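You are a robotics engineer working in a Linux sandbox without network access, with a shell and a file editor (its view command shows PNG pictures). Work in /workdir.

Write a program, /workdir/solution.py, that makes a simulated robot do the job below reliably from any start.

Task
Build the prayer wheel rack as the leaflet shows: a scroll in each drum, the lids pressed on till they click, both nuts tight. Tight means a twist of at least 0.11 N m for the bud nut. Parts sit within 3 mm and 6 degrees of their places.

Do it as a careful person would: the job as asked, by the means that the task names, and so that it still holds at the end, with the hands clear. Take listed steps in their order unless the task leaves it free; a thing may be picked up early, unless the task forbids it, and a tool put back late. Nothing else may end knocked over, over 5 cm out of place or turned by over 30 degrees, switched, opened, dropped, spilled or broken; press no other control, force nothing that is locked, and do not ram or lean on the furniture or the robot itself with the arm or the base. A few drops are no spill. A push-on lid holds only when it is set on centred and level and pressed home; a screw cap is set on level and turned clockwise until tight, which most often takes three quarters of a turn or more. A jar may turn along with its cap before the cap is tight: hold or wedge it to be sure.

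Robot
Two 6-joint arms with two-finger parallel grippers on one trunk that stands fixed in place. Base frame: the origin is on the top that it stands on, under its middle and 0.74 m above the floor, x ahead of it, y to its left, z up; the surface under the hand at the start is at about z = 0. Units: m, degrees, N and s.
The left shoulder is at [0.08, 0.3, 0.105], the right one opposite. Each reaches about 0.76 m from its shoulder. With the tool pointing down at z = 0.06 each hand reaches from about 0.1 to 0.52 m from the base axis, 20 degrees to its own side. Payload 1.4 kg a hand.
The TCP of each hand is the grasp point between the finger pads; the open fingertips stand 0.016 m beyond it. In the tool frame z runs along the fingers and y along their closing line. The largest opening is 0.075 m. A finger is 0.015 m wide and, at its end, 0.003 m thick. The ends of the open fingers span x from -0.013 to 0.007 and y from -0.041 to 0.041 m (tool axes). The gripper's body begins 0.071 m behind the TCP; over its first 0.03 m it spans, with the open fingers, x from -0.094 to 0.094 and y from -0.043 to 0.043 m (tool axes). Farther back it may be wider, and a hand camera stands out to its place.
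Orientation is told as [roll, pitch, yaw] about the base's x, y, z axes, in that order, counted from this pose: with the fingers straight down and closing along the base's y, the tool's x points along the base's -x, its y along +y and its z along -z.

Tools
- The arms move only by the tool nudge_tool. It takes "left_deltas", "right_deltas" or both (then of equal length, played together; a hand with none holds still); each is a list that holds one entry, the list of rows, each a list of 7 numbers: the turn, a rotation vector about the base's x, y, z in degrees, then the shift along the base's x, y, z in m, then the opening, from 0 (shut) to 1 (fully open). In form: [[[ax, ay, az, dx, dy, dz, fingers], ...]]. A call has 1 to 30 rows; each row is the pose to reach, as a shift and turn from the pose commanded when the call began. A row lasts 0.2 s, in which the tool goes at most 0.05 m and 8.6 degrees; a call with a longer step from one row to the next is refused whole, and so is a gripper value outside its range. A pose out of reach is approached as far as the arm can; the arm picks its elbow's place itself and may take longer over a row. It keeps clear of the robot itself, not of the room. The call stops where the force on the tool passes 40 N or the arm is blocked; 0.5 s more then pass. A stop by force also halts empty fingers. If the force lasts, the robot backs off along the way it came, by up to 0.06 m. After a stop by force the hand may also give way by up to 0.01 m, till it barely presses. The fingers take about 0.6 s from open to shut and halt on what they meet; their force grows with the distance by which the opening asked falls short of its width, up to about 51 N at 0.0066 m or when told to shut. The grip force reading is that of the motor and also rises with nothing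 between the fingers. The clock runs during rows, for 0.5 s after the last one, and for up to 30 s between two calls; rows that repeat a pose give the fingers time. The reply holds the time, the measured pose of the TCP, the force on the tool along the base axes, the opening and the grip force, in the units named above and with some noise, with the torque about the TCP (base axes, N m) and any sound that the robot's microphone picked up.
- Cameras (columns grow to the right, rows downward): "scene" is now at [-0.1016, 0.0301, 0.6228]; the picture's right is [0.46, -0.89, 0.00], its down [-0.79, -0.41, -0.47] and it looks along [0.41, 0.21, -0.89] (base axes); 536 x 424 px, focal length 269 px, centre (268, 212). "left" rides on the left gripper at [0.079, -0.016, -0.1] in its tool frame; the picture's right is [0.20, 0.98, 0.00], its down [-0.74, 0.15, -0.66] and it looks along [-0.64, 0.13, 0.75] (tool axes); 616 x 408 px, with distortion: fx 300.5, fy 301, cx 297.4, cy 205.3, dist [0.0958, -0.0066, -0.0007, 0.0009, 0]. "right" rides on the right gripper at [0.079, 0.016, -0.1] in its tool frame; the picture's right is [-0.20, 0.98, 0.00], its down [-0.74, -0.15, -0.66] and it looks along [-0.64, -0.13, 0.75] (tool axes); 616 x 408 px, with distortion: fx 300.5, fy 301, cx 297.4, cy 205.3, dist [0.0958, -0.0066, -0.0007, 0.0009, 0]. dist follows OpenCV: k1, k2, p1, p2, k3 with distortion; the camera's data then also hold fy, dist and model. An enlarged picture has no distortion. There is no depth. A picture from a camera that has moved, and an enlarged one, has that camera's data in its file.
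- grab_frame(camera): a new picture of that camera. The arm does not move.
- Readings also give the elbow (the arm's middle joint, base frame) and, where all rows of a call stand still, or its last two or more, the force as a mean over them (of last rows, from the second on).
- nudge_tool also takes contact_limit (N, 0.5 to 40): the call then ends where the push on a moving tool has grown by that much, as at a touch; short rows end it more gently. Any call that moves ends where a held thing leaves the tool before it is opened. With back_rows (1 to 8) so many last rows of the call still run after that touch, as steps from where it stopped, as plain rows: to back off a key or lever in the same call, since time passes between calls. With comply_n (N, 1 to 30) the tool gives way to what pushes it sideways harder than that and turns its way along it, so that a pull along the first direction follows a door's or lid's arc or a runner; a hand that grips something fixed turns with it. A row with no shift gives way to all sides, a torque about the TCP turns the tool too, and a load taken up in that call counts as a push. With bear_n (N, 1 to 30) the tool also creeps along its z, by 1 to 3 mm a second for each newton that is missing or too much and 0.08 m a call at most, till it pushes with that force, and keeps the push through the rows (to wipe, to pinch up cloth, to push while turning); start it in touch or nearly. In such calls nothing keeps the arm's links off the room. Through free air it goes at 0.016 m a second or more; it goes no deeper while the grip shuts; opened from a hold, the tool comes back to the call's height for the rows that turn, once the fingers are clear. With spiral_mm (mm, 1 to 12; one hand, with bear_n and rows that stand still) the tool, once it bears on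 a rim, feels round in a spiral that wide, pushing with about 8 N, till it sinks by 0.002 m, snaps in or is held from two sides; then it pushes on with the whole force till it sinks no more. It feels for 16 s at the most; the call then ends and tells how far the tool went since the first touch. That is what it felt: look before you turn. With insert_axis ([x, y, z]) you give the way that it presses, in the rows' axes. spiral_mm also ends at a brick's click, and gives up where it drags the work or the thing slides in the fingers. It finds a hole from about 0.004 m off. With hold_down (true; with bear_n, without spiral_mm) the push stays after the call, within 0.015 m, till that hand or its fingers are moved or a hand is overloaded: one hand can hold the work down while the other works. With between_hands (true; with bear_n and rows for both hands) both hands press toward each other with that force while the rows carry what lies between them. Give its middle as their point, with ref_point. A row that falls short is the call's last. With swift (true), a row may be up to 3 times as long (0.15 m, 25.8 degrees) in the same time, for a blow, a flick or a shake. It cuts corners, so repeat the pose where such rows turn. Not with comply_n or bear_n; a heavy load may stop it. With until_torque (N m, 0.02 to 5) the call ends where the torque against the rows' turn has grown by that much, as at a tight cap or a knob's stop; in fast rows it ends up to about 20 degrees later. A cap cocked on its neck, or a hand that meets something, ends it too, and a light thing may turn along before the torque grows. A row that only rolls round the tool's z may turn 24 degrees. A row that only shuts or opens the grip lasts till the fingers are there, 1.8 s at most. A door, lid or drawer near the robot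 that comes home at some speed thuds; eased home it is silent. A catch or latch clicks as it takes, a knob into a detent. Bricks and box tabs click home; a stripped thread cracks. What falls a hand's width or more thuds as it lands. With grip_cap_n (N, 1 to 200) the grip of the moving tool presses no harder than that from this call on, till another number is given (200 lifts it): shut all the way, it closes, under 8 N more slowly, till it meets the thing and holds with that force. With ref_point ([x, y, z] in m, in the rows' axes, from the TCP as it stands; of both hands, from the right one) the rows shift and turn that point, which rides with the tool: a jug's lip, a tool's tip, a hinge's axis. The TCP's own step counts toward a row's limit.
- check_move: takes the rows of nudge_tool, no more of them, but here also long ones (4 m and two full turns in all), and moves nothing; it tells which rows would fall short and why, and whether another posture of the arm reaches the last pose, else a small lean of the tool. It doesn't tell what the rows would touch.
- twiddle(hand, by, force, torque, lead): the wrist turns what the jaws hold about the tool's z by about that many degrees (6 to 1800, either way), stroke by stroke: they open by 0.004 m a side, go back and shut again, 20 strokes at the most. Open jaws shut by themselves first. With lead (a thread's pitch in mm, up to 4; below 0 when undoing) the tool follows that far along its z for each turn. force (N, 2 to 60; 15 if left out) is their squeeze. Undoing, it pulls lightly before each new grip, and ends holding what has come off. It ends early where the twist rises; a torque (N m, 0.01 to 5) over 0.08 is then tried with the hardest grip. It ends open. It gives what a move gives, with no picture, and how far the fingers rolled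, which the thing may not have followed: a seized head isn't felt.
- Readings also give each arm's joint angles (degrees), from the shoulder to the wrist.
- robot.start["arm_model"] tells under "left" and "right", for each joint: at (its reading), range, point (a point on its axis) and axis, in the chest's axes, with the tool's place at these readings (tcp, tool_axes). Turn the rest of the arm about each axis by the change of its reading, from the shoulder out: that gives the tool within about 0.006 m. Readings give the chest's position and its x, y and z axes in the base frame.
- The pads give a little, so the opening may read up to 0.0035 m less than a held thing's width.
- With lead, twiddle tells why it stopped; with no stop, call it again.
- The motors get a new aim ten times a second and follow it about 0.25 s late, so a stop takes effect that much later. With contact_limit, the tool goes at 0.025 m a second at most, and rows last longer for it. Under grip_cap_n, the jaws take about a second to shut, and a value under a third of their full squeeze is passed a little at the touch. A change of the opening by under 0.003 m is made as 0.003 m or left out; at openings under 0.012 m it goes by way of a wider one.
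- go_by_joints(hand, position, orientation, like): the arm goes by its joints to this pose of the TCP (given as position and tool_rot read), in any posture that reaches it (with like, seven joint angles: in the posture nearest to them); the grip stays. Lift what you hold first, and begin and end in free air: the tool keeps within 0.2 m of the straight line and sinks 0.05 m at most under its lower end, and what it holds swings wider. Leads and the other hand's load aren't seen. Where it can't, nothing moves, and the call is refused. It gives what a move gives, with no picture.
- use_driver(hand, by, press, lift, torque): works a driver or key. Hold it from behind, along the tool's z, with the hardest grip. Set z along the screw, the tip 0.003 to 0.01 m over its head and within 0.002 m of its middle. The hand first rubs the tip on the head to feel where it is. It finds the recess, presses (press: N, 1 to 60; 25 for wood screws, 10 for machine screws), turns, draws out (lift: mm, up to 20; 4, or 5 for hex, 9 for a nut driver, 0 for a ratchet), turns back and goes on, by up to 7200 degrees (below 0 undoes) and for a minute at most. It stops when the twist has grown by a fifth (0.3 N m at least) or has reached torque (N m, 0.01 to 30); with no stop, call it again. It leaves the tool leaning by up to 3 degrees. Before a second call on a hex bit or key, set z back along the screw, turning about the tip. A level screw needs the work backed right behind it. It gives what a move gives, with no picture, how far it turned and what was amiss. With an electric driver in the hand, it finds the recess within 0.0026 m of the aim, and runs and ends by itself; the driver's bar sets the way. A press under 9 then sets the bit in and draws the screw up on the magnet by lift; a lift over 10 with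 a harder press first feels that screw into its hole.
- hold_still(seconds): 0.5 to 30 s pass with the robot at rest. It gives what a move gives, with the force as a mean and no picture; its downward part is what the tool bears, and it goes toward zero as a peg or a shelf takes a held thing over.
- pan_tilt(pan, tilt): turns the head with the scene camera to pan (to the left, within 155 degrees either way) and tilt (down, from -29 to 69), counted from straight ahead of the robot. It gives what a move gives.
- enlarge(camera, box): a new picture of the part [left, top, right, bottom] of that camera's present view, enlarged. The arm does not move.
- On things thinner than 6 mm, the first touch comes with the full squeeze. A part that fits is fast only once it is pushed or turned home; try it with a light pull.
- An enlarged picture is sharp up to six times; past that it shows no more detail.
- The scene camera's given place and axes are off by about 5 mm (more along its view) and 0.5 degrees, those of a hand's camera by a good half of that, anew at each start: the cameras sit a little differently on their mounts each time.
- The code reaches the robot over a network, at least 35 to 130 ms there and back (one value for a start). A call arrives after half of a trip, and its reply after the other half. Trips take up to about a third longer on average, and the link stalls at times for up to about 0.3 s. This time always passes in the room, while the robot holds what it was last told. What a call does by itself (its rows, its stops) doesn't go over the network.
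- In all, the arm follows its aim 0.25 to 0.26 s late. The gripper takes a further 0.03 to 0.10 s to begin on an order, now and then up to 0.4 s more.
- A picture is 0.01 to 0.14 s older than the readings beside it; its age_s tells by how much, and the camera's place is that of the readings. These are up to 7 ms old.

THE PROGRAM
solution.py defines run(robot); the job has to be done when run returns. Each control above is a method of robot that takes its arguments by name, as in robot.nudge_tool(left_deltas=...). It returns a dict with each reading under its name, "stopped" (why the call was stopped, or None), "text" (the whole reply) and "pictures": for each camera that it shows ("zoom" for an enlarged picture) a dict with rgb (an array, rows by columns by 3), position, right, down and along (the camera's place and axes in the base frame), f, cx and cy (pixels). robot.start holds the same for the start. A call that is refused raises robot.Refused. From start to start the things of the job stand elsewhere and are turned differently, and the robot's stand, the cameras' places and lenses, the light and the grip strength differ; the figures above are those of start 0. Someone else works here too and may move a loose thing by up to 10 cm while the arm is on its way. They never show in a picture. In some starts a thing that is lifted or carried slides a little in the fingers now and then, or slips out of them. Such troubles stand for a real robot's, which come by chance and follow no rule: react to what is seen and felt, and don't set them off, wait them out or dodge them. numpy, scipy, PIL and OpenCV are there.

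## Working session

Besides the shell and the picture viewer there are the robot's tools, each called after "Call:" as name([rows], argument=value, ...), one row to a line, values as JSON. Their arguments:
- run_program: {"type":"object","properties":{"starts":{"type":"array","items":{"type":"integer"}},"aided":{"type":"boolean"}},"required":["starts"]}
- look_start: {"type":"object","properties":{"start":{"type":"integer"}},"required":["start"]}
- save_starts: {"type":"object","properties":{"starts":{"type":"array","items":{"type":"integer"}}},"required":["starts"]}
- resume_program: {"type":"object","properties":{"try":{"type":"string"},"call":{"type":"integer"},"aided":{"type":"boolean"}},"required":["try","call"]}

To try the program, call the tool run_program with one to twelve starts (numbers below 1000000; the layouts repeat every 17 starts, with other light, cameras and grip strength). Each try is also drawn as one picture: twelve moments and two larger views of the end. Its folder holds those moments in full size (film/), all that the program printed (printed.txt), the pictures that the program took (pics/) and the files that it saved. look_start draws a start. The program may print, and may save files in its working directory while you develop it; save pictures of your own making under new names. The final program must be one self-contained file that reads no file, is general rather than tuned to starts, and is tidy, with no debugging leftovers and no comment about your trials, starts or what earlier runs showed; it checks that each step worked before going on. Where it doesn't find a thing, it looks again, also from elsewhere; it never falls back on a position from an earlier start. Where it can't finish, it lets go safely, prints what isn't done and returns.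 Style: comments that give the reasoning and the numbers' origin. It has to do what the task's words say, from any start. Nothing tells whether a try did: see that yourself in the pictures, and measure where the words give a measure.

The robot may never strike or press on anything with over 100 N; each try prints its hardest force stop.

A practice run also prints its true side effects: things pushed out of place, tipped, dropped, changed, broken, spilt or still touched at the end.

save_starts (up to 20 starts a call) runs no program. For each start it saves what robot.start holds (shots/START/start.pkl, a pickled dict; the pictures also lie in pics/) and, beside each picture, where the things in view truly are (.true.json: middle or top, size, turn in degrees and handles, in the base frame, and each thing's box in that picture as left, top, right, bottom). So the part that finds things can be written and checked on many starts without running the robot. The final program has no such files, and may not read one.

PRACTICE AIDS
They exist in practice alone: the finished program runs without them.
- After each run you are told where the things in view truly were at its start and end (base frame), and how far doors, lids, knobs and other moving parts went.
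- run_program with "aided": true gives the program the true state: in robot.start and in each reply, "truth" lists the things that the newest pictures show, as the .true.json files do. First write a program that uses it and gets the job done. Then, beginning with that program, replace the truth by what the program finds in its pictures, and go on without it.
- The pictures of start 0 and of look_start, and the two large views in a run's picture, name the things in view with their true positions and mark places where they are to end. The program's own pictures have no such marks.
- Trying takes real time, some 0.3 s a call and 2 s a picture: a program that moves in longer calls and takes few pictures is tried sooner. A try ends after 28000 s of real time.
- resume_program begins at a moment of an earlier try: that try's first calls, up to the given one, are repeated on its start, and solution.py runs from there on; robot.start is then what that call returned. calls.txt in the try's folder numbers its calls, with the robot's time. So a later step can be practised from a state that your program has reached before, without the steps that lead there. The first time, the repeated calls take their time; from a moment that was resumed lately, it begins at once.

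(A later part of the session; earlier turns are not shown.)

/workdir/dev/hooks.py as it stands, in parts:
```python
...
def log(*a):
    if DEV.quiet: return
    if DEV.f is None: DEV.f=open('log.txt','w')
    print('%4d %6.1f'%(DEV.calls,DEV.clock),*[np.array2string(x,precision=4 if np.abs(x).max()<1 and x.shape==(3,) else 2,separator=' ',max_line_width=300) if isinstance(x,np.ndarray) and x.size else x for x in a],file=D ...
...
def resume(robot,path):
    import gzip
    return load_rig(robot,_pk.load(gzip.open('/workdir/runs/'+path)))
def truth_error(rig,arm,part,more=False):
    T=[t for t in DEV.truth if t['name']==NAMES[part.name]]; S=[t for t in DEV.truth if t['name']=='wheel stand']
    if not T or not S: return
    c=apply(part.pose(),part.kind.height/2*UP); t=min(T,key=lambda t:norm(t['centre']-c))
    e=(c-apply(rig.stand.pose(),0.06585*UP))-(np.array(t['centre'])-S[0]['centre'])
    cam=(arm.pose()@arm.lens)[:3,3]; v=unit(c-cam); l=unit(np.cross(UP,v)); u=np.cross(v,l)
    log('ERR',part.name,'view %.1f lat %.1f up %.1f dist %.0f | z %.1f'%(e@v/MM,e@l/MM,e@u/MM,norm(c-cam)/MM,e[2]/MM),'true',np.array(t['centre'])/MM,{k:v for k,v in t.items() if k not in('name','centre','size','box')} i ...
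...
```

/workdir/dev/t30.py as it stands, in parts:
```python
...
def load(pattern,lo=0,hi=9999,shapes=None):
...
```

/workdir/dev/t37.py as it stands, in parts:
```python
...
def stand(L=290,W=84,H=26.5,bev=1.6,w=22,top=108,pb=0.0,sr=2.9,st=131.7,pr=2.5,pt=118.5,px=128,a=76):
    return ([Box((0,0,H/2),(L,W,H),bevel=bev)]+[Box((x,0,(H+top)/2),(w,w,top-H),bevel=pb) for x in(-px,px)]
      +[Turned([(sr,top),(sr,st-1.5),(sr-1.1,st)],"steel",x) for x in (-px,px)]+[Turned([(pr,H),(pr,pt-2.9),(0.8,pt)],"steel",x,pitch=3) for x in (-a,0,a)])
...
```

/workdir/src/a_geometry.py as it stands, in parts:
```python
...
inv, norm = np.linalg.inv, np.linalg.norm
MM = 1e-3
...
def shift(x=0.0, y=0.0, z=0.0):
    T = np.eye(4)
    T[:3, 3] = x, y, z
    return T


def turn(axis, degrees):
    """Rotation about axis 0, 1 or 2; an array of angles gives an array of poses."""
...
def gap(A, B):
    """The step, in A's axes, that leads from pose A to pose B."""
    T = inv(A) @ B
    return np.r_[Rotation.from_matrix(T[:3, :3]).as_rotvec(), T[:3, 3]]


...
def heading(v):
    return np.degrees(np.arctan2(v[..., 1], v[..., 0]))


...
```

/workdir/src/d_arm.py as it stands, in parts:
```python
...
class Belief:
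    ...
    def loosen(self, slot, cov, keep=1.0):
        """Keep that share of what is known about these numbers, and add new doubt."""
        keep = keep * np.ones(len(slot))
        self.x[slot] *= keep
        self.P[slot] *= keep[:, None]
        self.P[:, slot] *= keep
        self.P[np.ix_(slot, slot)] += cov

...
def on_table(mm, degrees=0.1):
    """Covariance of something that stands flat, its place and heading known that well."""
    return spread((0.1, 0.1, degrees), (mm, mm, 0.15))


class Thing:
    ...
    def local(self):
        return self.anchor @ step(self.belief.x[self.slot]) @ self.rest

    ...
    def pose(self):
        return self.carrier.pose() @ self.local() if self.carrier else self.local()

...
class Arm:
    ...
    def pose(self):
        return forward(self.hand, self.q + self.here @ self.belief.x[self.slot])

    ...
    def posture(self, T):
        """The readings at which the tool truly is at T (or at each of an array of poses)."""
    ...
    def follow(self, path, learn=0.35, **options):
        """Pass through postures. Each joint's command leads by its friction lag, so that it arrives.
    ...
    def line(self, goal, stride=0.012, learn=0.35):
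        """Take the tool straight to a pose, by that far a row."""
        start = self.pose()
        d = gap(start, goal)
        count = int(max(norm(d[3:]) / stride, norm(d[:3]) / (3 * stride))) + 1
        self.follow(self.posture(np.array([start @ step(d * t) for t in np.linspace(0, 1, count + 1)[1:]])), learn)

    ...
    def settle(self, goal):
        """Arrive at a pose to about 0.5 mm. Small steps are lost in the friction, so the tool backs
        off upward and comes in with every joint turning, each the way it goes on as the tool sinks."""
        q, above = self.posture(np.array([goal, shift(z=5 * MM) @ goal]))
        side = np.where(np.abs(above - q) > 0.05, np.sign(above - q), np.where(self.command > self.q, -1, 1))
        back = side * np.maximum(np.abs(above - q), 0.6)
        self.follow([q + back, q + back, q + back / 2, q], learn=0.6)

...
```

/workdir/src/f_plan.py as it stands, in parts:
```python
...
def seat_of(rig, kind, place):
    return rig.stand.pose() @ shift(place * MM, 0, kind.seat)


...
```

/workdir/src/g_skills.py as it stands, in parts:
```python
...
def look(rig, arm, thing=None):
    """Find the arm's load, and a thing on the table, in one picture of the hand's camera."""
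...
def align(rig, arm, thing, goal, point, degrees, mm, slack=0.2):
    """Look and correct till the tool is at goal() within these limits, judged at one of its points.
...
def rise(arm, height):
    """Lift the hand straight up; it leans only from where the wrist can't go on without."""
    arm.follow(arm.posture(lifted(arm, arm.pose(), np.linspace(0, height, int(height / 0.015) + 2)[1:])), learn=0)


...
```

```bash
cd /workdir && for r in runs/03[3-6]_start* runs/02[6-9]_start* runs/03[0-2]_start*; do [ -f $r/log.txt ] && grep -E "threaded rail|SEATED rail" $r/log.txt | cut -c1-120 | sed "s|^|$(basename $r) |"; done | head -70
```

```text
033_start163  694  577.8 threaded rail 0 0 [-0.18 -0.4   0.36  0.24 -0.33 -4.91]
033_start163  698  581.1 SEATED rail 0 True [ -0.04  -0.76 105.73]
033_start164  688  531.1 threaded rail 0 0 [ 0.57 -0.19 -0.1  -0.5  -1.19 -2.27]
033_start164  700  540.8 threaded rail 2 0 [ 0.47 -0.26 -0.07  1.25 -0.63 -1.91]
033_start164  712  550.5 threaded rail -2 0 [ 0.48 -0.31 -0.16 -2.43 -1.24 -2.75]
033_start164  724  560.2 threaded rail 0 2 [ 0.25 -0.03  0.04 -0.95  0.82 -3.49]
033_start164  736  569.9 threaded rail 0 -2 [ 0.58 -0.23 -0.01  0.26 -2.12 -1.62]
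033_start164  751  582.2 threaded rail 4 0 [ 0.59  2.87  0.36  1.14 -0.76 -7.24]
033_start164  755  586.7 SEATED rail 0 True [  0.15   1.71 116.42]
033_start164  881  665.1 SEATED rail 0 False [  0.    0.  106.4]
033_start166  717  559.6 threaded rail 0 0 [ 0.07 -0.36 -0.28  0.68 -0.09 -8.28]
033_start166  721  562.2 SEATED rail 0 True [ -0.01   0.07 106.19]
033_start167  766  581.7 threaded rail 0 0 [-0.93  0.34  0.07 -0.78  0.66 -2.43]
033_start167  778  588.9 threaded rail 2 0 [ 0.05  1.08 -0.29  0.62  0.5  -5.61]
033_start167  782  591.4 SEATED rail 0 True [ -0.     0.11 105.63]
033_start174  783  557.4 threaded rail 0 0 [  0.14   0.45  -0.21  -0.51  -0.29 -13.81]
033_start174  787  559.8 SEATED rail 0 True [ -0.54   0.26 104.99]
035_start195 1069  939.6 threaded rail 0 0 [ 0.22 -0.5  -0.37  0.72 -1.28 -0.98]
035_start195 1078  945.3 threaded rail 2 0 [ 0.61 -0.32  0.04  1.76 -0.59 -1.01]
035_start195 1087  950.7 threaded rail -2 0 [ 1.14 -0.44 -0.39 -1.71 -0.45 -0.43]
035_start195 1099  958.2 threaded rail 0 2 [ 0.34 -0.31  0.01 -0.17  0.42 -0.99]
035_start195 1111  965.6 threaded rail 0 -2 [ 0.54 -1.52 -0.11  0.33 -2.4  -2.96]
035_start195 1123  973.1 threaded rail 4 0 [ 0.8  -0.43  0.01  4.32 -0.29 -0.57]
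035_start195 1135  980.6 threaded rail -4 0 [ 0.81 -0.45 -0.03 -3.98 -0.76 -0.64]
035_start195 1167 1004.2 threaded rail 0 0 [-0.23 -0.1   0.09  0.32 -0.31 -8.65]
035_start195 1171 1007.3 SEATED rail 0 True [  0.04   0.06 106.32]
036_start187  721  575.1 threaded rail 0 0 [  0.4    0.08  -0.04  -1.4    0.95 -10.25]
036_start187  725  577.9 SEATED rail 0 True [ -0.03   0.4  105.84]
036_start189  699  523.1 threaded rail 0 0 [ 1.19 -0.47 -0.01  0.77 -0.95 -2.58]
036_start189  717  535.0 threaded rail 1 0 [ 0.97 -0.3   0.11  1.05 -1.   -2.4 ]
036_start189  729  542.3 threaded rail -1 0 [ 0.82 -0.28 -0.06 -0.31 -1.04 -2.64]
036_start189  741  549.6 threaded rail 0 1 [ 0.38 -0.38  0.1  -0.16 -1.69 -2.9 ]
036_start189  753  557.0 threaded rail 0 -1 [ 0.46 -0.29  0.18 -0.66 -2.3  -2.72]
036_start189  765  564.4 threaded rail 2 0 [ 0.6  -0.3  -0.07  1.64 -0.51 -2.86]
036_start189  777  571.7 threaded rail -2 0 [ 0.8  -0.39 -0.08 -1.06 -2.45 -2.92]
036_start189  848  630.5 threaded rail 0 0 [ 0.37 -0.7   0.31 -0.28  1.27 -0.15]
036_start189  869  645.6 threaded rail 1 0 [ 0.4  -0.16 -0.12  1.24  0.85 -1.14]
036_start189  884  654.8 threaded rail -1 0 [ 0.45 -0.3  -0.17 -0.75 -0.06 -1.35]
036_start189  896  662.0 threaded rail 0 1 [ -0.6   -0.24  -0.03  -0.34   0.63 -16.48]
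036_start189  900  665.6 SEATED rail 0 True [  0.15   0.   104.1 ]
036_start192  783  549.5 threaded rail 0 0 [-0.37 -0.2   0.08 -1.12  0.32 -8.65]
036_start192  787  552.0 SEATED rail 0 True [  0.03   0.18 106.35]
036_start196  790  609.5 threaded rail 0 0 [-0.48 -0.37 -0.12  0.28  0.66 -1.06]
036_start196  799  615.5 threaded rail 1 0 [ 0.12  1.14  0.18 -0.67 -0.2  -2.3 ]
036_start196  811  622.9 threaded rail -1 0 [-0.02 -0.17 -0.23 -0.22  0.82 -6.9 ]
036_start196  815  626.1 SEATED rail 0 True [  0.01   0.17 106.38]
036_start198  741  616.5 threaded rail 0 0 [ 0.64 -1.    0.08  0.43  0.87 -1.11]
036_start198  756  626.5 threaded rail 1 0 [ 0.61 -0.45 -0.2   1.04 -1.03 -0.94]
036_start198  768  634.4 threaded rail -1 0 [-0.16  0.32 -0.14 -1.25  0.03 -9.86]
036_start198  772  637.2 SEATED rail 0 True [  0.01   0.14 106.53]
036_start203  836  651.0 threaded rail 0 0 [ 0.05 -0.08  0.28  0.11 -0.43 -9.2 ]
036_start203  840  653.5 SEATED rail 0 True [ -0.03   0.85 105.79]
028_start153  688  498.5 threaded rail 0 0 [-0.59 -0.64  0.07  0.56  2.28 -2.85]
028_start153  700  505.6 threaded rail 2 0 [ 0.18  0.1   0.11  2.51  0.6  -9.78]
028_start153  704  508.1 SEATED rail 0 True [  0.01   0.31 105.72]
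028_start157  970  816.0 threaded rail 0 0 [-0.    0.82  0.1  -1.46  0.84 -1.74]
028_start157  985  825.8 threaded rail 2 0 [-0.05  0.06  0.26  1.97 -0.31 -7.98]
028_start157  989  828.4 SEATED rail 0 True [  0.03   0.02 105.97]
028_start158  864  733.5 threaded rail 0 0 [ 0.11 -0.32 -0.15  0.12 -0.09 -9.75]
028_start158  868  736.2 SEATED rail 0 True [ -0.03   0.24 106.22]
028_start161  771  582.3 threaded rail 0 0 [ 0.51 -0.29  0.13  0.46  0.17 -6.59]
028_start161  775  585.3 SEATED rail 0 True [ -0.07  -0.81 106.1 ]
028_start165  686  505.3 threaded rail 0 0 [ 0.33 -0.14 -0.13 -0.1   0.53 -7.17]
028_start165  690  508.6 SEATED rail 0 True [  0.01  -0.03 106.33]
028_start168 1447  965.3 threaded rail 0 0 [-0.14  0.01  0.12  1.35 -0.7  -9.59]
028_start168 1451  967.9 SEATED rail 0 True [ -0.01   0.67 105.85]
031_start154  792  631.8 threaded rail 0 0 [-0.32  2.12 -0.16  4.46  0.61 -6.81]
031_start154  796  635.1 SEATED rail 0 True [  0.    -0.08 105.72]
031_start156  752  629.9 threaded rail 0 0 [-0.2   0.03  0.04 -0.09 -0.51 -8.28]
031_start156  756  632.6 SEATED rail 0 True [  0.01  -0.14 106.37]
```

```bash
cd /workdir; cat res; ls dev/x_*; ls runs/039_start219/ck | sort -n | tr '\n' ' '; echo; ./sg 039_start219 819 870 "threaded|SEATED|ERR|SETBACK|follow|TEXT|grip|CHECK" | cut -c1-200
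```

```text
#!/bin/bash
sed "s/RUN/$1/; s/CALL/$2/" /workdir/dev/${3:-x_res.py} > /workdir/dev/x_tmp.py; cd /workdir; python build.py x_tmp.py
dev/x_drum.py
dev/x_fall.py
dev/x_fric.py
dev/x_nut.py
dev/x_probe.py
dev/x_rake.py
dev/x_res.py
dev/x_sync.py
dev/x_tmp.py
93.pkl.gz 124.pkl.gz 130.pkl.gz 135.pkl.gz 166.pkl.gz 172.pkl.gz 177.pkl.gz 196.pkl.gz 227.pkl.gz 233.pkl.gz 238.pkl.gz 265.pkl.gz 271.pkl.gz 276.pkl.gz 296.pkl.gz 331.pkl.gz 337.pkl.gz 342.pkl.gz 363.pkl.gz 402.pkl.gz 408.pkl.gz 413.pkl.gz 444.pkl.gz 450.pkl.gz 455.pkl.gz 477.pkl.gz 493.pkl.gz 538.pkl.gz 544.pkl.gz 549.pkl.gz 584.pkl.gz 590.pkl.gz 595.pkl.gz 630.pkl.gz 636.pkl.gz 649.pkl.gz 684.pkl.gz 690.pkl.gz 703.pkl.gz 738.pkl.gz 744.pkl.gz 755.pkl.gz 786.pkl.gz 798.pkl.gz 810.pkl.gz 819.pkl.gz 824.pkl.gz 837.pkl.gz 852.pkl.gz 867.pkl.gz 884.pkl.gz 897.pkl.gz 1008.pkl.gz 1124.pkl.gz 1256.pkl.gz 1367.pkl.gz 1489.pkl.gz 1611.pkl.gz 1825.pkl.gz 1938.pkl.gz 2170.pkl.gz 2275.pkl.gz 2383.pkl.gz 2545.pkl.gz 2647.pkl.gz 
 819 912.4 ERR rail view -0.0 lat -1.2 up 0.4 dist 138 | z 0.4 true [388. -190. 144.]
 819 912.4 CHECKPOINT hover rail real 2019
 821 915.1 follow right miss [-0.08 -0.64 -0.05 0.12 0.11 -0.07] mm [-0.58 -0.41 3.75] way [0. -1. 1. -1. -1. 0.] 
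 822 915.1 fit rail right BAD share 0.39 n 109 maha 17.1 d [0.17 1.01 0.28 -0.07 0.13 0.16] sd [0.209 0.0789 0.1653] f 300 swell -0.28
 822 915.1 threaded rail 0 1 [0.85 2.16 -0.12 -0.43 0.47 -5.01]
 822 915.1 ERR rail view 0.2 lat -0.9 up -0.3 dist 138 | z -0.4 true [387. -191. 134.]
 824 917.9 follow right miss [-0. -1.34 -1.14 1.08 -0.2 -0.1 ] mm [-0.14 -0.67 12.72] way [0. -1. 1. -1. 0. 0.] 
 824 917.9 CHECKPOINT lowered rail real 2044
 826 920.0 fit rail right BAD share 0.22 n 125 maha 3.9 d [-0.41 0.41 -0.17 0.11 0.96 0.96] sd [0.5345 0.1393 0.4584] f 300 swell 0.13
 826 920.0 SEATED rail 0 True [0.06 -0.9 118.48]
 826 920.0 ERR rail view 0.6 lat -1.0 up -0.7 dist 137 | z -0.9 true [388. -191. 127.]
 826 920.0 SETBACK the rail sticks above its seat 
 828 923.1 follow right miss [0.1 -0. 0.12 -0.32 -0.3 -0. ] mm [0.9986 0.1212 -0.2278] way [0. 1. -1. 1. 0. 0.] 
 829 924.2 TEXT go_by_joints hardest press of base, trunk or arm so far: 49 N | stops so far: 2
 832 928.9 follow right miss [0.3 0.18 -0.02 0.13 -0.1 -0.4 ] mm [0.9694 0.7619 -0.6985] way [-1. -1. 1. -1. 1. 1.] 
 837 933.7 CHECKPOINT rail real 2065
 840 940.0 follow left miss [-0.47 -4.53 -1.95 -3.7 3. -0.08] mm [4.58 0.01 66.4 ] way [-1. 1. -1. 1. -1. 1.] 
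 840 940.0 SETBACK the left arm fell short 
 845 949.4 follow left miss [0.1 0.38 -0.52 -0.37 0.8 0.1 ] mm [-0.51 4.41 1.5 ] way [1. 1. -1. -1. 1. 1.] 
 852 956.1 CHECKPOINT rail real 2095
 857 965.6 follow right miss [-0.03 -0.07 0.14 -0.05 0.03 -0.17] mm [-0.3651 -0.4036 -0.2742] way [1. 1. -1. 1. -1. 1.] 
 860 968.6 follow right miss [0.02 0.14 0.13 -0.07 -0.16 0.15] mm [0.25 -0.16 -1.07] way [0. -1. 1. -1. 0. 0.] 
 863 971.5 follow right miss [0.01 0.15 -0.19 0.19 0.26 0.28] mm [-0.1261 0.8163 -0.4357] way [0. -1. 1. -1. 1. 0.] 
 865 973.6 grip rail 0.0298
 867 975.3 follow right miss [0.4 -0.59 -1.45 1.54 -0.7 -0.5 ] mm [-0.23 0.47 10.7 ] way [0. 1. 1. -1. 0. 0.] 
 867 975.3 CHECKPOINT lowered rail real 2124
 869 978.1 fit rail right BAD share 0.35 n 67 maha 12.1 d [1.33 -0.15 -0.1 0.58 -2.27 1.68] sd [0.4 0.22 1.18] f 300 swell 0.03
 869 978.1 SEATED rail 0 True [-0.1 -1.59 117.87]
 869 978.1 ERR rail view 1.3 lat 0.0 up -1.0 dist 141 | z -1.5 true [388. -191. 127.]
 869 978.1 SETBACK the rail sticks above its seat 
```

```bash
cd /workdir && cat src/f_plan.py
```

```text
# ---------------------------------------------------------------------------------------------
# Planning: which arm takes a part at which angle, and by which way it gets there
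# ---------------------------------------------------------------------------------------------

YAWS = np.arange(0, 360, 12)
TILTS = (-36, -24, -12, 0, 10, 20, 30, 40, 48, 55)
SLANTS, SWINGS = np.arange(-180, 180, 6), np.arange(-54, 61, 6)  # fingers to a fallen part's axis, to the plumb
DROPS = np.array([0, 4, 8, 12, 16, 20, 24, 28, 33, 40]) * MM
RELAY = 3.0  # what it costs to set a part down on the way, on the scale of the other costs
HOP = 8 * MM  # how far the hand rises between the strokes on a nut, and about how far the nut sinks in all
HANDY = 0.62  # m from an arm's base; from some 0.67 on, the hand can't get down to a low part


def apart(A, B):
    """For each set of balls in A, its least clearance from the balls B."""
    d = norm(A[..., :, None, :3] - B[..., None, :, :3], axis=-1) - A[..., :, None, 3] - B[..., None, :, 3]
    return d.min((-1, -2))


def from_body(hand, Q, balls):
    """For each posture, the clearance of forearm and hand (balls in tool axes) from the robot itself."""
    limbs, balls = link_balls(hand, Q), carried(forward(hand, Q), balls)
    both = np.concatenate([balls, limbs[:, 6:]], 1)
    feet = np.min([foot.distance(both[..., :3]) for foot in FEET], 0) - both[..., 3]
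    return np.min([feet.min(1), apart(both, FIXED_BALLS), apart(balls, limbs[:, :5])], 0)


def allowed(hand, Q, width):
    """The clearance from itself as the robot judges it: by its readings, and with 11 mm more round
    the fingers and the gripper's body."""
    balls = hand_balls(hand, width)[::-2]
    balls[:, 3] += 0.011 * (balls[:, 2] > -0.1)
    # A wrist over the base's axis would leave open which way the base joint turns.
    wrist = apply(turn(2, -Q[:, 0]), links(hand, Q)[3][:, None, :3, 3] - base_of(hand))[:, 0, 0]
    return np.minimum(from_body(hand, Q, balls), wrist - 0.02)


def from_things(rig, balls, arm, skip):
    """For each set of balls, its clearance from the table and from what stands on it."""
    P, r = balls[..., :3], balls[..., 3]
    d = np.minimum(rig.from_clutter(P), P[..., 2] + 0.012 * (r < 3.5 * MM)) - r  # tips may skim the table
    for thing in rig.things:
        if thing is not skip and thing.carrier is not arm:
            pose = thing.pose()
            near = (norm(P - pose[:3, 3], axis=-1) - r < thing.size + 0.05) & (P[..., 2] - r < pose[2, 3] + 0.18)
            d[near] = np.minimum(d[near], thing.distance(P[near]) - r[near])
    return d.min(-1)


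def room(rig, arm, Q, width, load=None, skip=None, present=False):
    """For each posture, the least clearance of arm, hand and load (balls in tool axes) from all else.
    The other arm counts as it stands at present, or else by the column that it can't get out of the way."""
    if not 0 < len(Q) <= 200:  # in batches, to keep the arrays small
        batches = [room(rig, arm, Q[i:i + 200], width, load, skip, present) for i in range(0, len(Q), 200)]
        return np.concatenate([[]] + batches)
    true, balls = arm.true(Q), hand_balls(arm.hand, width)
    balls = balls if load is None else np.vstack([balls, load])
    tool = forward(arm.hand, true)
    both = np.concatenate([link_balls(arm.hand, true), carried(tool, balls)], 1)
    least = np.min([from_things(rig, both[:, 6:], arm, skip), allowed(arm.hand, Q, width),
                    from_body(arm.hand, true, balls[::-2]) + 4 * MM]
                   + [3 * MM * (norm(Q - bump, axis=1) - 10) for bump in arm.bumps], 0)
    base = base_of(rig.other(arm).hand)
    other = rig.other(arm).balls(every=10) if present else chain(base + 0.04 * UP, base + 0.3 * UP, 0.045, 6)
    other = other[norm(other[:, None, None, :3] - both[:, 5::40, :3], axis=-1).min((1, 2)) < 0.35]
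    return np.minimum(least, apart(both, other) - 0.02) if len(other) else least  # both arms' places are unsure


def burden(arm):
    """The balls of an arm's load in tool axes, if it has one."""
    return carried(arm.load.local(), part_balls(arm.load.name)) if arm.load else None


def lifted(arm, T, height):
    """Poses that far above T (either may be an array). Where the arm can't keep the orientation up
    there, with a few degrees and millimetres to spare, the tool leans outward. Close to the arm's
    own base it also moves outward, once the fingers are clear, or the camera would meet the arm."""
    height, away = np.asarray(height)[..., None], (T[..., :3, 3] - base_of(arm.hand)) * [1, 1, 0]
    out, about = T + 0 * height[..., None], turn(2, heading(away))
    out[..., :3, 3] += height * UP + unit(away) * np.clip(height - 0.03, 0, 0.03) * ramp(norm(away, axis=-1)[..., None], 0.14, 0.11)
    for lean in (4, 8, 14, 22, 32):
        Q = arm.posture(out)
        short = (room_in_joints(Q) < 3) | (spare_reach(Q) < 3 * MM)
        if not short.any():
            break
        out[..., :3, :3] = np.where(short[..., None, None], about @ turn(1, -lean) @ inv(about) @ T, out)[..., :3, :3]
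    return out


def tip_height(T):
    """How high the fingertips' lowest corner is with the tool at T (or at each of an array of poses)."""
    z, back, front = FINGER[0][:3]
    return apply(T, np.array([[back, 0, z], [front, 0, z]]) * MM)[..., 2].min(-1)


def grasp(tilt, low, pad, along=0.0):
    """The tool's pose in an upright part's axes, the tips' lowest corner at the height low."""
    R = pointing(0, tilt)
    return shift(along - apply(R, pad)[0], 0, low - tip_height(R)) @ R


def grasps(kind):
    """The ways to hold a kind of part, and their costs: 20 degrees of tilt set the pads plumb."""
    if kind in ENDWISE.values():
        alongs = np.tile([0, -0.2, 0.2], 2)  # as shares of its diameter
        holds = [grasp(18, kind.low, kind.pad, along * KINDS[kind.name].width) for along in alongs]
        return inv(lying(kind.name, 90)) @ turn(2, np.repeat([90, -90], 3)) @ holds, 3 * np.abs(alongs)
    alongs = (0, -0.03, 0.03) if kind.name == "rail" else (0,)
    found = [(grasp(tilt, kind.low, kind.pad, along), ((tilt - 18) / 35) ** 2 + 30 * abs(along))
             for tilt in TILTS for along in alongs]
    # Far out, the camera under the hand meets the table. It does so later if the very tips take
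    # a tall part at its top.
    if kind.height > 0.03:
        found += [(grasp(tilt, kind.height - 0.011, np.array([0, 0, 0.012])), 3.0) for tilt in (55, 59, 63)]
    return tuple(map(np.array, zip(*found)))


def headings(kind):
    return turn(2, (0, 180) if kind.name == "rail" else YAWS)


def open_width(kind):
    return kind.width + 0.018  # the hand is lined up to about 4 mm before it comes down


def posture_cost(Q):
    """Far from the joints' limits, with a straight wrist and with reach to spare is best, so that
    a part that sits a little off can still be lined up. Infinite where out of reach."""
    margin = room_in_joints(Q)
    cost = 2.5 * np.exp(-np.maximum(margin, 0) / 7) + 3 * np.exp(-spare_reach(Q) / 0.012)
    return np.where(margin > 2, cost + (Q[..., 4] / 50) ** 2 + (Q[..., 5] / 130) ** 2, np.inf)


def pose_cost(arm, poses):
    """The postures for these poses, and their cost. What is like a pose that has failed costs more."""
    Q = arm.posture(poses)
    cost = posture_cost(Q)
    for T in arm.shunned:
        turned = 3 - (poses[:, :3, :3] * T[:3, :3]).sum((1, 2))  # about the angle squared
        cost += 2.5 * np.exp(-turned / 0.2 - (norm(poses[:, :2, 3] - T[:2, 3], axis=1) / 0.06) ** 2)
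    return Q, cost


def tightness(clearance):
    return np.where(clearance > 0, 3 * np.exp(-np.maximum(clearance, 0) / 0.005), np.inf)


def blindness(rig, arm, Q, points, skip):
    """A cost for each posture in which something stands between the camera and its point."""
    eyes = (forward(arm.hand, arm.true(Q)) @ arm.lens)[:, :3, 3]
    sight = points[:, None] + (eyes - points)[:, None] * np.linspace(0.15, 0.9, 12)[:, None]
    return 2.5 * ramp(from_things(rig, np.pad(sight, ((0, 0), (0, 0), (0, 1))), arm, skip), 0.008, -0.003)


def table_costs(rig, arm, kind, poses, skip=None):
    """What it costs to come down to each of these tool poses on the table with open fingers."""
    flat = poses.reshape(-1, 4, 4)
    Q, cost = pose_cost(arm, flat)
    fine = np.flatnonzero(np.isfinite(cost))
    top = arm.posture(lifted(arm, flat[fine], 0.06))
    fine, top = fine[room_in_joints(top) > 2], top[room_in_joints(top) > 2]
    total, both = np.full(len(flat), np.inf), (Q[fine], top)
    clear = np.minimum(*(room(rig, arm, q, open_width(kind), skip=skip) for q in both))
    blind = np.maximum(*(blindness(rig, arm, q, apply(flat[fine], kind.pad[None])[:, 0], skip) for q in both))
    total[fine] = cost[fine] + tightness(clear) + blind + 0.7 * np.maximum(1 - tip_height(flat[fine]) / MM, 0)
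    return total.reshape(poses.shape[:-2])


def seat_costs(rig, arm, kind, poses, skip=None):
    """For tool poses that hold a part on its seat: the cost, and how far above the seat the hand has
    to let go. Only bush, drum and scroll may slide the rest of the way."""
    flat, rise = poses.reshape(-1, 4, 4), kind.tip - kind.seat
    cost = pose_cost(arm, shift(z=rise + 0.008) @ flat)[1]
    total, drop = np.full(len(flat), np.inf), np.zeros(len(flat))
    for height in DROPS if kind.name in ("bush", "drum", "scroll") else DROPS[:1]:
        fine = np.flatnonzero(cost + 60 * height < total)
        Q = arm.posture(shift(z=height + (kind.rest - kind.seat) / 2) @ flat[fine])
        fine, Q = fine[room_in_joints(Q) > 2], Q[room_in_joints(Q) > 2]
        here = cost[fine] + 60 * height + 0.5 * tightness(room(rig, arm, Q, kind.width + 0.007, skip=skip) - MM)
        if kind.name == "lid" and len(Q):  # the commands that press it home have to be allowed too
            Q = Q + arm.bearing(Q, kind.pad, PRESSES[-1])
            here += 3 * ramp(np.minimum(allowed(arm.hand, Q, kind.width) / MM, 3 * room_in_joints(Q)), 12, -12)
        drop[fine[here < total[fine]]] = height
        total[fine] = np.minimum(total[fine], here)
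    return total.reshape(poses.shape[:-2]), drop.reshape(poses.shape[:-2])


def free_spots(rig, part, clear_of=None):
    """Poses on bare table between the arms where a part can be set down to be taken anew."""
    known = np.array([t.pose()[:2, 3] for t in rig.things] + [base_of(hand)[:2] for hand in SIDE], np.float32)
    hull, outline_balls, found = cv2.convexHull(known), part_balls(part.name), []
    bare = cv2.erode(cv2.morphologyEx(rig.bare.astype(np.uint8), cv2.MORPH_CLOSE, disc(4)), disc(3))
    yaws = range(0, 180, 30) if part.name == "rail" else (0,)
    for x, y, yaw in itertools.product(np.arange(0.12, 0.44, 0.03), np.arange(-0.24, 0.25, 0.03), yaws):
        T = shift(x, y) @ turn(2, yaw)
        P = apply(T, outline_balls[:, :3])
        if cv2.pointPolygonTest(hull, (x, y), True) > -0.05 and sample(bare, (P[:, 1::-1] - GRID[0, 0, 1::-1]) / CELL).all():
            found.append((T, P))
    P = np.array([P for _, P in found]).reshape(len(found), -1, 3)
    gaps = [t.distance(P).min(1) - 0.05 * (t is clear_of) for t in rig.things if t is not part]
    gaps += [s.distance(P).min(1) for s in FEET] + [rig.from_clutter(P).min(1)]
    score = np.minimum(np.min(gaps, 0), 0.06) - 0.1 * np.array([abs(T[1, 3]) + abs(T[0, 3] - 0.25) for T, _ in found])
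    spots = []
    for i in np.argsort(-score):
        if np.min(gaps, 0)[i] > 0.02 and all(norm(found[i][0] - T) > 0.07 for T in spots) and len(spots) < 8:
            spots.append(found[i][0])
    return spots


def seat_of(rig, kind, place):
    return rig.stand.pose() @ shift(place * MM, 0, kind.seat)


def hold_costs(rig, part, pose):
    """By arm and hold: what it costs to take a part from this pose on the table, and with which
    facing. In a tight corner finer steps are tried, and a sideways lean, which the pads square out."""
    holds, liking = grasps(part.kind)
    facings, extra = headings(part.kind), 0.0
    for _ in range(1 + (part.name in ROUND)):
        poses = pose @ facings @ holds[:, None]
        costs = np.array([table_costs(rig, arm, part.kind, poses, part) for arm in rig.arms]) + liking[:, None] + extra
        best = costs.min(2), facings[costs.argmin(2)]
        if costs.min() < 2.5:
            break
        leans, pivot = np.repeat([0, -6, 6], 60), shift(z=part.kind.low)
        facings, extra = turn(2, np.arange(180) * 6) @ pivot @ turn(0, leans) @ inv(pivot), np.abs(leans) / 6
    return best


def clearings(rig, part, cost, reckon):
    """Ways to move a loose neighbour without which a part's cost, as reckon() gives it, would be so
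    much less that this pays. Each is given as for cheapest."""
    for other in rig.loose() if cost > RELAY + 1 else ():
        if other is not part and not other.tilt and other.distance(part.middle()) < 0.13:
            rig.things.remove(other)
            without = reckon()
            rig.things.append(other)
            if without + RELAY < cost:
                take, facing = hold_costs(rig, other, other.pose())
                return [(take + hold_costs(rig, other, spot)[0], facing, other, spot)
                        for spot in free_spots(rig, other, clear_of=part)]
    return []


def cheapest(rig, options):
    """Of options (costs by arm and hold, facings, part, spot) the best, as (arm, part, hold, facing, spot)."""
    total, facing, part, spot = min(options, key=lambda option: option[0].min())
    a, g = np.unravel_index(total.argmin(), total.shape)
    log("PLAN", part.name, part.pose()[:3, 3], rig.arms[a].hand, "grasp", g, "facing %.0f lean %.0f" % (heading(facing[a, g][:, 0]), 57.3 * facing[a, g][2, 1]), "cost %.2f" % total.min(), None if spot is None else spot[:2, 3])  #DEV
    if not np.isfinite(total.min()):
        raise Setback(f"no arm can take the {part.name} to its place")
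    return rig.arms[a], part, grasps(part.kind)[0][g], facing[a, g], spot


def giving(rig, kind, place):
    """By arm and hold: what it costs to put a kind of part on that place of the stand."""
    poses = seat_of(rig, kind, place) @ headings(kind) @ grasps(kind)[0][:, None]
    return np.array([seat_costs(rig, arm, kind, poses)[0].min(1) for arm in rig.arms])


def raking(rig, arm, part, hold):
    """The best stroke with which the rail, hanging from the hand like a hoe's blade, draws a far part
    in: its cost, and the rail's poses above the table beyond the part, on it there, and at the end."""
    away, best = part.middle() - base_of(arm.hand), (np.inf, None)
    balls, extent = carried(inv(hold), part_balls("rail")), norm(part_balls(part.name)[:, :2], axis=1).max()
    top = 2 * part.middle()[2]
    for aside, lean in itertools.product((0, -15, 15, -30, 30), (5, 15, 25)):
        touch = extent + top * np.tan(np.radians(lean))
        end = touch - 0.02 - (norm(away[:2]) - HANDY) / np.cos(np.radians(aside))  # the rail gives by 2 cm
        # The way is checked 6 cm beyond its end, for the part that is pushed ahead needs room too.
        stops = [(touch + 0.02, top + 0.025), (touch + 0.02, 0), (end, 0)] + [(x, 0) for x in np.linspace(touch, end - 0.06, 8)]
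        poses = (shift(*part.middle()[:2]) @ turn(2, heading(away) + aside) @ np.array([shift(x, 0, z) for x, z in stops])
                 @ turn(1, -90 - lean) @ shift(SHAPES["rail"][0].half[0], 0, -KINDS["rail"].height))
        Q, costs = pose_cost(arm, shift(z=0.012) @ poses @ hold)
        if costs.max() < best[0]:
            cost = costs.max() + tightness(room(rig, arm, Q, KINDS["rail"].width, balls, part).min()) + abs(aside) / 60
            best = min(best, (cost, poses[:3]), key=lambda entry: entry[0])
    return best


def choose(rig, parts, gives):
    """Given what each of some uses costs by arm and hold, which to serve next, and what to take for it
    and how: (the use's index, arm, part, hold, facing, spot). The tool's pose in the part's axes is
    facing @ hold. With a spot the part is only set down there: it is in the way of another one, or no
    single hold suits both the table and the use."""
    takes, facings = zip(*(hold_costs(rig, part, part.pose()) for part in parts))
    liking = grasps(parts[0].kind)[1]
    direct = np.array([[(take + give).min() for give in gives] for take in takes])
    relayed = np.array([[take.min() + (give + liking).min() + RELAY for give in gives] for take in takes])
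    costs = np.minimum(np.minimum(direct, relayed), 99)
    count = min(costs.shape)
    pairs = min((list(zip(p, s)) for p in itertools.combinations(range(len(parts)), count)
                 for s in itertools.permutations(range(len(gives)), count)), key=lambda pairs: sum(costs[p] for p in pairs))
    i, j = min(pairs, key=lambda pair: costs[pair])
    part = parts[i]
    options = [(takes[i] + gives[j], facings[i], part, None)]
    for spot in free_spots(rig, part) if relayed[i, j] < direct[i, j] else ():
        there = hold_costs(rig, part, spot)[0]
        options.append((takes[i] + there + (there + gives[j]).min() + RELAY, facings[i], part, spot))
    options += clearings(rig, part, takes[i].min(), lambda: hold_costs(rig, part, part.pose())[0].min())
    log("choose", part.name, j, "take %.2f give %.2f" % (takes[i].min(), gives[j].min()))  #DEV
    return j, *cheapest(rig, options)


def outcome(kind, tilts):
    """For a fallen part that is let go at these tilts: the rest that it comes to, and a cost for
    how far it has to topple for that."""
    period = 180 if kind.name in EITHER_WAY_UP else 360
    tilts, rests = np.abs((tilts + period / 2) % period - period / 2)[..., None], np.array((0,) + kind.rests)
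    costs = np.where((rests > 0) == (tilts > kind.rights), np.abs(tilts - rests) / 20, np.inf)
    return rests[costs.argmin(-1)], costs.min(-1)


def landings(rig, arm, part, poses):
    """For tool poses at which a part that is being turned touches the table: how much higher it has
    to be let go for the tilted hand to stay clear, and what that costs."""
    balls = hand_balls(arm.hand, OPEN)
    balls = balls[balls[:, 3] > 5 * MM]
    drops = np.maximum(6 * MM - (apply(poses, balls[:, :3])[..., 2] - balls[:, 3]).min(-1), 0)
    raised = poses + drops[..., None, None] * (shift(z=1) - np.eye(4))
    return drops, table_costs(rig, arm, part.kind, raised, part) + (drops / 0.02) ** 2


def prospects(rig, part, spots):
    """What it still costs to get a fallen part upright: once it is let go (by its tilt, the spot and
    its heading), and while it is held (by the arm and the fingers' slant to the part's axis). The
    hand swings through 90 degrees at best, and only with the part lying at a favourable heading."""
    kind, half = part.kind, len(YAWS) // 2
    ends = np.array([spot @ shift(z=max(kind.waist, 0.011)) @ pointing(YAWS, SWINGS[:, None]) @ shift(*-kind.pad)
                     for spot in spots])
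    drops, costs = np.swapaxes([landings(rig, arm, part, ends) for arm in rig.arms], 0, 1)  # by arm, spot, swing, yaw
    rests, topple = outcome(kind, SLANTS)
    after = np.tile(np.where(rests == 0, topple, np.inf)[:, None, None], (1, len(spots), len(YAWS)))

    def held(slants):
        tilts = np.round((slants[:, None] - SWINGS + 180) / 6).astype(int) % len(SLANTS)
        return (costs.min((1, 3))[:, None] + after.min((1, 2))[tilts]).min(2)

    for rest in kind.rests:  # each builds on those that are nearer upright
        along, against = (np.where(drops > 0, np.inf, costs + held(SWINGS + side * rest)[:, None, :, None]).min((0, 2))
                          for side in (1, -1))
        left = RELAY + np.minimum(along, np.roll(against, half, 1))
        for k in np.flatnonzero(rests == rest):
            after[k] = topple[k] + (np.roll(left, half * (SLANTS[k] < 0), 1) if rest < 180 else left.min(1)[:, None])
    return after, held(SLANTS)


def choose_turn(rig, part):
    """How to take a part that has fallen over, so that a swing of the hand about the fingers' closing
    line brings it nearest to upright: (arm, part, hold, facing, spots). A neighbour may have to go
    first, or the part may have to be laid in the open."""
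    kind, spots = TIPPED[part.name], free_spots(rig, part)[:5]
    holds = shift(z=kind.waist) @ pointing(0, SLANTS) @ shift(*-kind.pad)
    facings = turn(2, (0, 180) if part.tilt % 180 else YAWS)
    poses = part.pose() @ facings @ holds[:, None]

    def takes():
        costs, downward = np.full((2,) + poses.shape[:2], np.inf), poses[..., 2, 2] < -0.6
        costs[:, downward] = [table_costs(rig, arm, kind, poses[downward], part) for arm in rig.arms]
        return costs

    take = takes()
    aside = clearings(rig, part, take.min(), lambda: takes().min())
    if aside:
        *move, spot = cheapest(rig, aside)
        return *move, [spot]
    if part.tilt == 90 and part.name in ENDWISE and take.min() > RELAY:
        part.kind = ENDWISE[part.name]
        by_ends, facing = hold_costs(rig, part, part.pose())
        if by_ends.min() + RELAY < take.min():
            return *cheapest(rig, [(by_ends, facing, part, None)])[:-1], spots
    part.kind = kind
    total = take + prospects(rig, part, spots)[1][..., None]
    a, g, h = np.unravel_index(total.argmin(), total.shape)
    log("TURN", part.name, part.middle(), part.tilt, rig.arms[a].hand, "cost %.2f take %.2f" % (total.min(), take[a, g, h]), "slant", SLANTS[g], "facing", h)  #DEV
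    if not np.isfinite(total.min()):
        raise Setback(f"no arm can get at the {part.name} that has fallen over")
    return rig.arms[a], part, holds[g], facings[h], spots


def choose_hold(rig, part):
    """The arm, the hold and the facing with which to grip a part where it sits on the stand."""
    holds, liking = grasps(part.kind)
    poses = part.pose() @ headings(part.kind) @ holds[:, None]
    costs = np.array([seat_costs(rig, arm, part.kind, poses, part)[0] + liking[:, None] for arm in rig.arms])
    if not np.isfinite(costs.min()):
        raise Setback(f"no arm can get at the {part.name}")
    a, g, h = np.unravel_index(costs.argmin(), costs.shape)
    return rig.arms[a], holds[g], headings(part.kind)[h]


def choose_stroke(rig, nut):
    """The arm, the hold and the clockwise run of facings with which to turn a nut on its stud."""
    yaws, options = -np.arange(0, 360, 7.5), []
    for arm, (hold, liking) in itertools.product(rig.arms, zip(*grasps(nut.kind))):
        poses = nut.pose() @ turn(2, yaws) @ hold
        Q, cost = arm.posture(poses), np.maximum(*(pose_cost(arm, shift(z=z) @ poses)[1] for z in (-HOP, HOP)))
        fine = np.isfinite(cost)
        cost[fine] += liking + tightness(room(rig, arm, Q[fine], open_width(nut.kind), skip=nut))
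        for count in (25, 21, 17, 13, 9, 6):
            mean = np.mean([np.roll(cost, -k) for k in range(count)], 0)
            options.append((mean.min() + 25 / count, arm, hold, yaws[mean.argmin()] + yaws[:count]))
    cost, *choice = min(options, key=lambda option: option[0])
    log("STROKE", choice[0].hand, "cost %.2f" % cost, choice[2][[0, -1]], "tilt %.0f" % np.degrees(np.arccos(-choice[1][2, 2])))  #DEV
    if not np.isfinite(cost):
        raise Setback("no arm can turn the nut")
    return choice


def tucked(arm, base, reach=0.23):
    """A posture drawn in toward the arm's base, the fingertips well above the stand and the jars."""
    place = shift(*base_of(arm.hand)[:2]) @ turn(2, base) @ shift(reach, 0, 0.21)
    return inverse(arm.hand, place @ pointing(0, 22))


def travel(rig, arm, goal, alone=False):
    """Go to a posture by the way that best combines shortness and clearance. The ways tried first
    lead up and in from both ends; if none of them is clear, their corners are varied at random."""
    if room_in_joints(goal) < 0:
        raise Setback("a pose is out of reach")
    if not alone:
        park(rig, rig.other(arm), arm.balls(goal, every=10))
    arm.regain_track()
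    load, width, escapes, rated = burden(arm), max(arm.width, arm.opening * OPEN), [], []
    for q in (arm.q, goal):
        T = forward(arm.hand, arm.true(q))
        high, home = arm.posture(lifted(arm, T, max(0.19 - T[2, 3], 0.02))), tucked(arm, q[0])
        escapes.append([[], [home]] + [[high], [high, home]] * bool(room_in_joints(high) > 2))
    ways = [out + back[::-1] + [goal] for out in escapes[0] for back in escapes[1]]
    ends = room(rig, arm, np.array([arm.q, goal]), width, load, present=True)
    for _ in range(5):
        for way in ways:
            path = arm.spaced(way, 0.025, 10, arm.q)
            clear = room(rig, arm, path, width, load, present=True)
            cost = 0.04 * len(path) + np.exp(-np.maximum(clear, -0.03) / 0.012).sum() + 30 * (clear.min() < 0)
            rated.append((cost, clear.min(), way, path))
        rated.sort(key=lambda entry: entry[0])
        for cost, least, way, path in [entry for entry in rated if entry[1] > min(*ends, 0.006) - 0.003][:3]:
            probe = path[np.linspace(0, len(path) - 1, min(len(path), 30)).astype(int)]
            log("travel", arm.hand, "try", _, "rows", len(path), "room %.3f" % least, ends, goal)  #DEV
            if least > min(ends[0], 0) - 0.004 and arm.reachable(probe) == len(probe):
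                try:
                    return arm.swing(way)
                except Setback as trouble:
                    if re.search("blocked|force", str(trouble)):  # something that isn't on the map is just ahead
                        arm.bumps.append(path[norm(path - arm.q, axis=1).argmin():][:3][-1])
                    raise
        ways = [[np.clip(q + rig.chance.normal(size=6) * 15, LIMITS[0] + 8, LIMITS[1] - 8)
                 for q in way[:-1] or [(arm.q + goal) / 2]] + [goal] for _, _, way, _ in rated[:4] * 5]
    arm.adrift = True
    raise Setback(f"no clear way for the {arm.hand} arm")


def park(rig, arm, clear_of=None):
    """Draw an arm in and turn it outward, as far as what stands beside the table allows. Its elbow
    then leans back, so it stays farther out where the other arm (given as balls) needs that room."""
    Q = np.array([tucked(arm, outward * SIDE[arm.hand], reach) for reach in (0.23, 0.36) for outward in (60, 45, 30, 15, 0)])
    there = np.abs(Q - arm.q).max(1) < 3
    merit = np.minimum(room(rig, arm, Q, OPEN, burden(arm), present=True), 0.03) + 2 * MM * there
    if clear_of is not None:
        merit += 0.5 * np.minimum(apart(arm.balls(Q, every=10), clear_of), 0.07)
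    if not there[merit.argmax()]:
        travel(rig, arm, Q[merit.argmax()], alone=True)


def outlooks(rig, arm, point, distances, margin):
    """Postures from which the hand's camera sees a point above the fingers in its picture."""
    aims = [apply(arm.lens, d * unit(np.array([0, -0.3, 1]))) for d in distances]
    poses = np.array([shift(*point) @ pointing(YAWS, tilt) @ shift(*-aim)
                      for tilt in range(-30, 50, 10) for aim in aims]).reshape(-1, 4, 4)
    Q = arm.posture(poses)
    Q = Q[(room_in_joints(Q) > 5) & (np.abs(Q[:, 4]) < 45) & (np.abs(Q[:, 0]) < 110)]
    clear = room(rig, arm, Q, OPEN)
    return Q[clear > np.clip(0.75 * clear.max(initial=0), 0.02, margin)]


def vantage(rig, point, distances, merit):
    """An arm and a posture from which a point is in plain sight; merit rates an array of camera poses."""
    options = []
    for arm in rig.arms:
        Q = outlooks(rig, arm, point, distances, 0.04) if not arm.load else []
        if len(Q):
            cost = 0.1 * posture_cost(Q) + 0.2 * blindness(rig, arm, Q, np.tile(point, (len(Q), 1)), None)
            cost += 0.15 * (point[1] * SIDE[arm.hand] < 0) - merit(forward(arm.hand, arm.true(Q)) @ arm.lens)
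            options.append((cost.min(), arm, Q[cost.argmin()]))
    if not options:
        raise Setback("no hand can look there")
    return min(options, key=lambda option: option[0])[1:]


def coverage(cameras, points):
    """How well each camera pose shows each point: above the fingers, and steeply, as less is then hidden."""
    x, y, depth = np.moveaxis(apply(inv(cameras), points), -1, 0)
    shown = (np.abs(x) < 0.9 * depth) & (np.abs(y / depth + 0.3) < 0.3) & (depth < 0.6)
    return shown * unit(cameras[..., None, :3, 3] - points)[..., 2] ** 2
```

```bash
cd /workdir && cat dev/x_res.py && cat > dev/x_wig.py <<'EOF'
def grope(arm, pose, radius, wag, rows=27, per=6.5):
    k = np.arange(1, rows + 1)
    size = np.minimum(k / (0.75 * rows), 1) * np.minimum((rows - k) / 2, 1)
    a = 2 * np.pi * k / per
    poses = np.array([pose @ shift(radius * s * np.cos(b), radius * s * np.sin(b)) @ turn(2, wag * s * np.sin(1.6 * b)) for s, b in zip(size, a)])
    arm.follow(arm.posture(poses @ inv(arm.load.local())), learn=0)

def run(robot):
    rig = resume(robot, 'RUN/ck/CALL.pkl.gz')
    arm = next(a for a in rig.arms if a.load); part = arm.load; kind = part.kind; tip = kind.tip - kind.seat
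    facing = turn(2, 180 * round(heading((inv(rig.stand.pose()) @ part.pose())[:3, 0]) / 180))
    seat = lambda h, off=np.eye(4): shift(z=h) @ seat_of(rig, kind, 0) @ facing @ off
    goal = lambda h, off=np.eye(4): seat(h, off) @ inv(part.local())
    U = np.r_[[57.3] * 3, [1000] * 3]
    offs = [(2, 0, 0.3), (-2, 0, -0.3), (0, 2, -0.3), (0, -2, 0.3), (0, 0, 0.6)]
    for depth, radius, wag in ((9, 5, 1.5), (5, 4, 1), (5, 4, 0), (9, 7, 0), (3, 3, 0.7)):
        for x, y, w in offs:
            off = shift(x * MM, y * MM) @ turn(2, w)
            try:
                arm.settle(goal(tip + 0.005, off))
                align(rig, arm, rig.stand, lambda: goal(tip + 0.005, off), part.local()[:3, 3], (1.5, 1.5, 0.4), (0.9, 0.9, 3), slack=1)
                before = gap(seat(tip), part.pose()) * U
                arm.line(goal(tip - depth * MM, off), 0.004, learn=0)
                z0 = gap(seat(tip), part.pose())[5] / MM
                grope(arm, seat(tip - depth * MM, off), radius * MM, wag)
                rig.belief.loosen(rig.stand.slot, on_table(0.5, 0.2))
                look(rig, arm, rig.stand)
                log("TRIAL", depth, radius, wag, "|", before[2:5], "z0 %.1f" % z0, "after", gap(seat(tip), part.pose()) * U, arm.width); truth_error(rig, arm, part)
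                arm.line(shift(z=tip + 0.010 - height_left2(rig, part)) @ arm.pose(), 0.006, learn=0)
                look(rig, arm, rig.stand)
            except Setback as t:
                log("TRIAL SETBACK", t)
                if arm.width < 0.02: return
                rise(arm, 0.02)
def height_left2(rig, part): return (part.pose() - seat_of(rig, part.kind, 0))[2, 3]
EOF
./res 039_start219 786 x_wig.py
```

```text
def run(robot):
    rig=resume(robot,'RUN/ck/CALL.pkl.gz')
    build(rig)
    stow(rig); log('FINISHED',rig.done)
2623 lines
```

Call:
resume_program(try="039_start219", call=786, aided=true)

```text
start 219: the program ran to its end; ended at 1234 s after 341 calls; force stops 0; side effects: pw rail is still touched; picture: runs/040_start219/film.png
truly, at the start (base frame, m): wheel stand middle [0.386, -0.192, 0.066], turned -45.0 degrees; bearing bush middle [0.193, -0.055, 0.005], turned 122.0 degrees; wheel drum middle [0.121, 0.048, 0.024], turned -47.0 degrees; paper scroll middle [0.005, 0.161, 0.019], turned 179.0 degrees; bearing bush middle [0.323, 0.079, 0.005], turned 7.0 degrees; wheel drum middle [0.079, -0.059, 0.024], turned 157.0 degrees; paper scroll middle [0.355, -0.483, 0.019], turned -104.0 degrees; bearing bush middle [0.176, -0.128, 0.005], turned -146.0 degrees; wheel drum middle [0.659, -0.18, 0.024], turned -155.0 degrees; paper scroll middle [0.627, -0.549, 0.019], turned -25.0 degrees; top rail middle [0.28, -0.303, 0.008], turned -18.0 degrees; drum lid middle [0.242, -0.019, 0.013], turned -51.0 degrees; drum lid middle [0.403, -0.039, 0.013], turned 99.0 degrees; drum lid middle [0.536, -0.389, 0.013], turned 148.0 degrees; bud nut middle [0.313, 0.02, 0.014], turned -55.0 degrees; bud nut middle [0.567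, -0.316, 0.014], turned -97.0 degrees
truly, at the end (base frame, m): wheel stand middle [0.386, -0.192, 0.066], turned -45.0 degrees; wheel drum middle [0.386, -0.192, 0.059], turned -108.0 degrees; bearing bush middle [0.333, -0.138, 0.031], turned -3.0 degrees; wheel drum middle [0.44, -0.246, 0.059], turned 76.0 degrees; wheel drum middle [0.332, -0.138, 0.059], turned -140.0 degrees; top rail middle [0.381, -0.19, 0.15], turned -46.0 degrees; drum lid middle [0.332, -0.138, 0.09], turned -72.0 degrees; drum lid middle [0.386, -0.192, 0.09], turned 114.0 degrees; drum lid middle [0.44, -0.246, 0.09], turned 176.0 degrees; bud nut middle [0.272, 0.062, 0.014], turned -55.0 degrees; bud nut middle [0.567, -0.316, 0.014], turned -97.0 degrees; leaflet middle [0.549, 0.08, 0.133], turned -52.0 degrees; lid middle [0.194, 0.421, 0.065], turned -45.0 degrees; beeswax tin middle [0.194, 0.421, 0.035], turned -45.0 degrees
```

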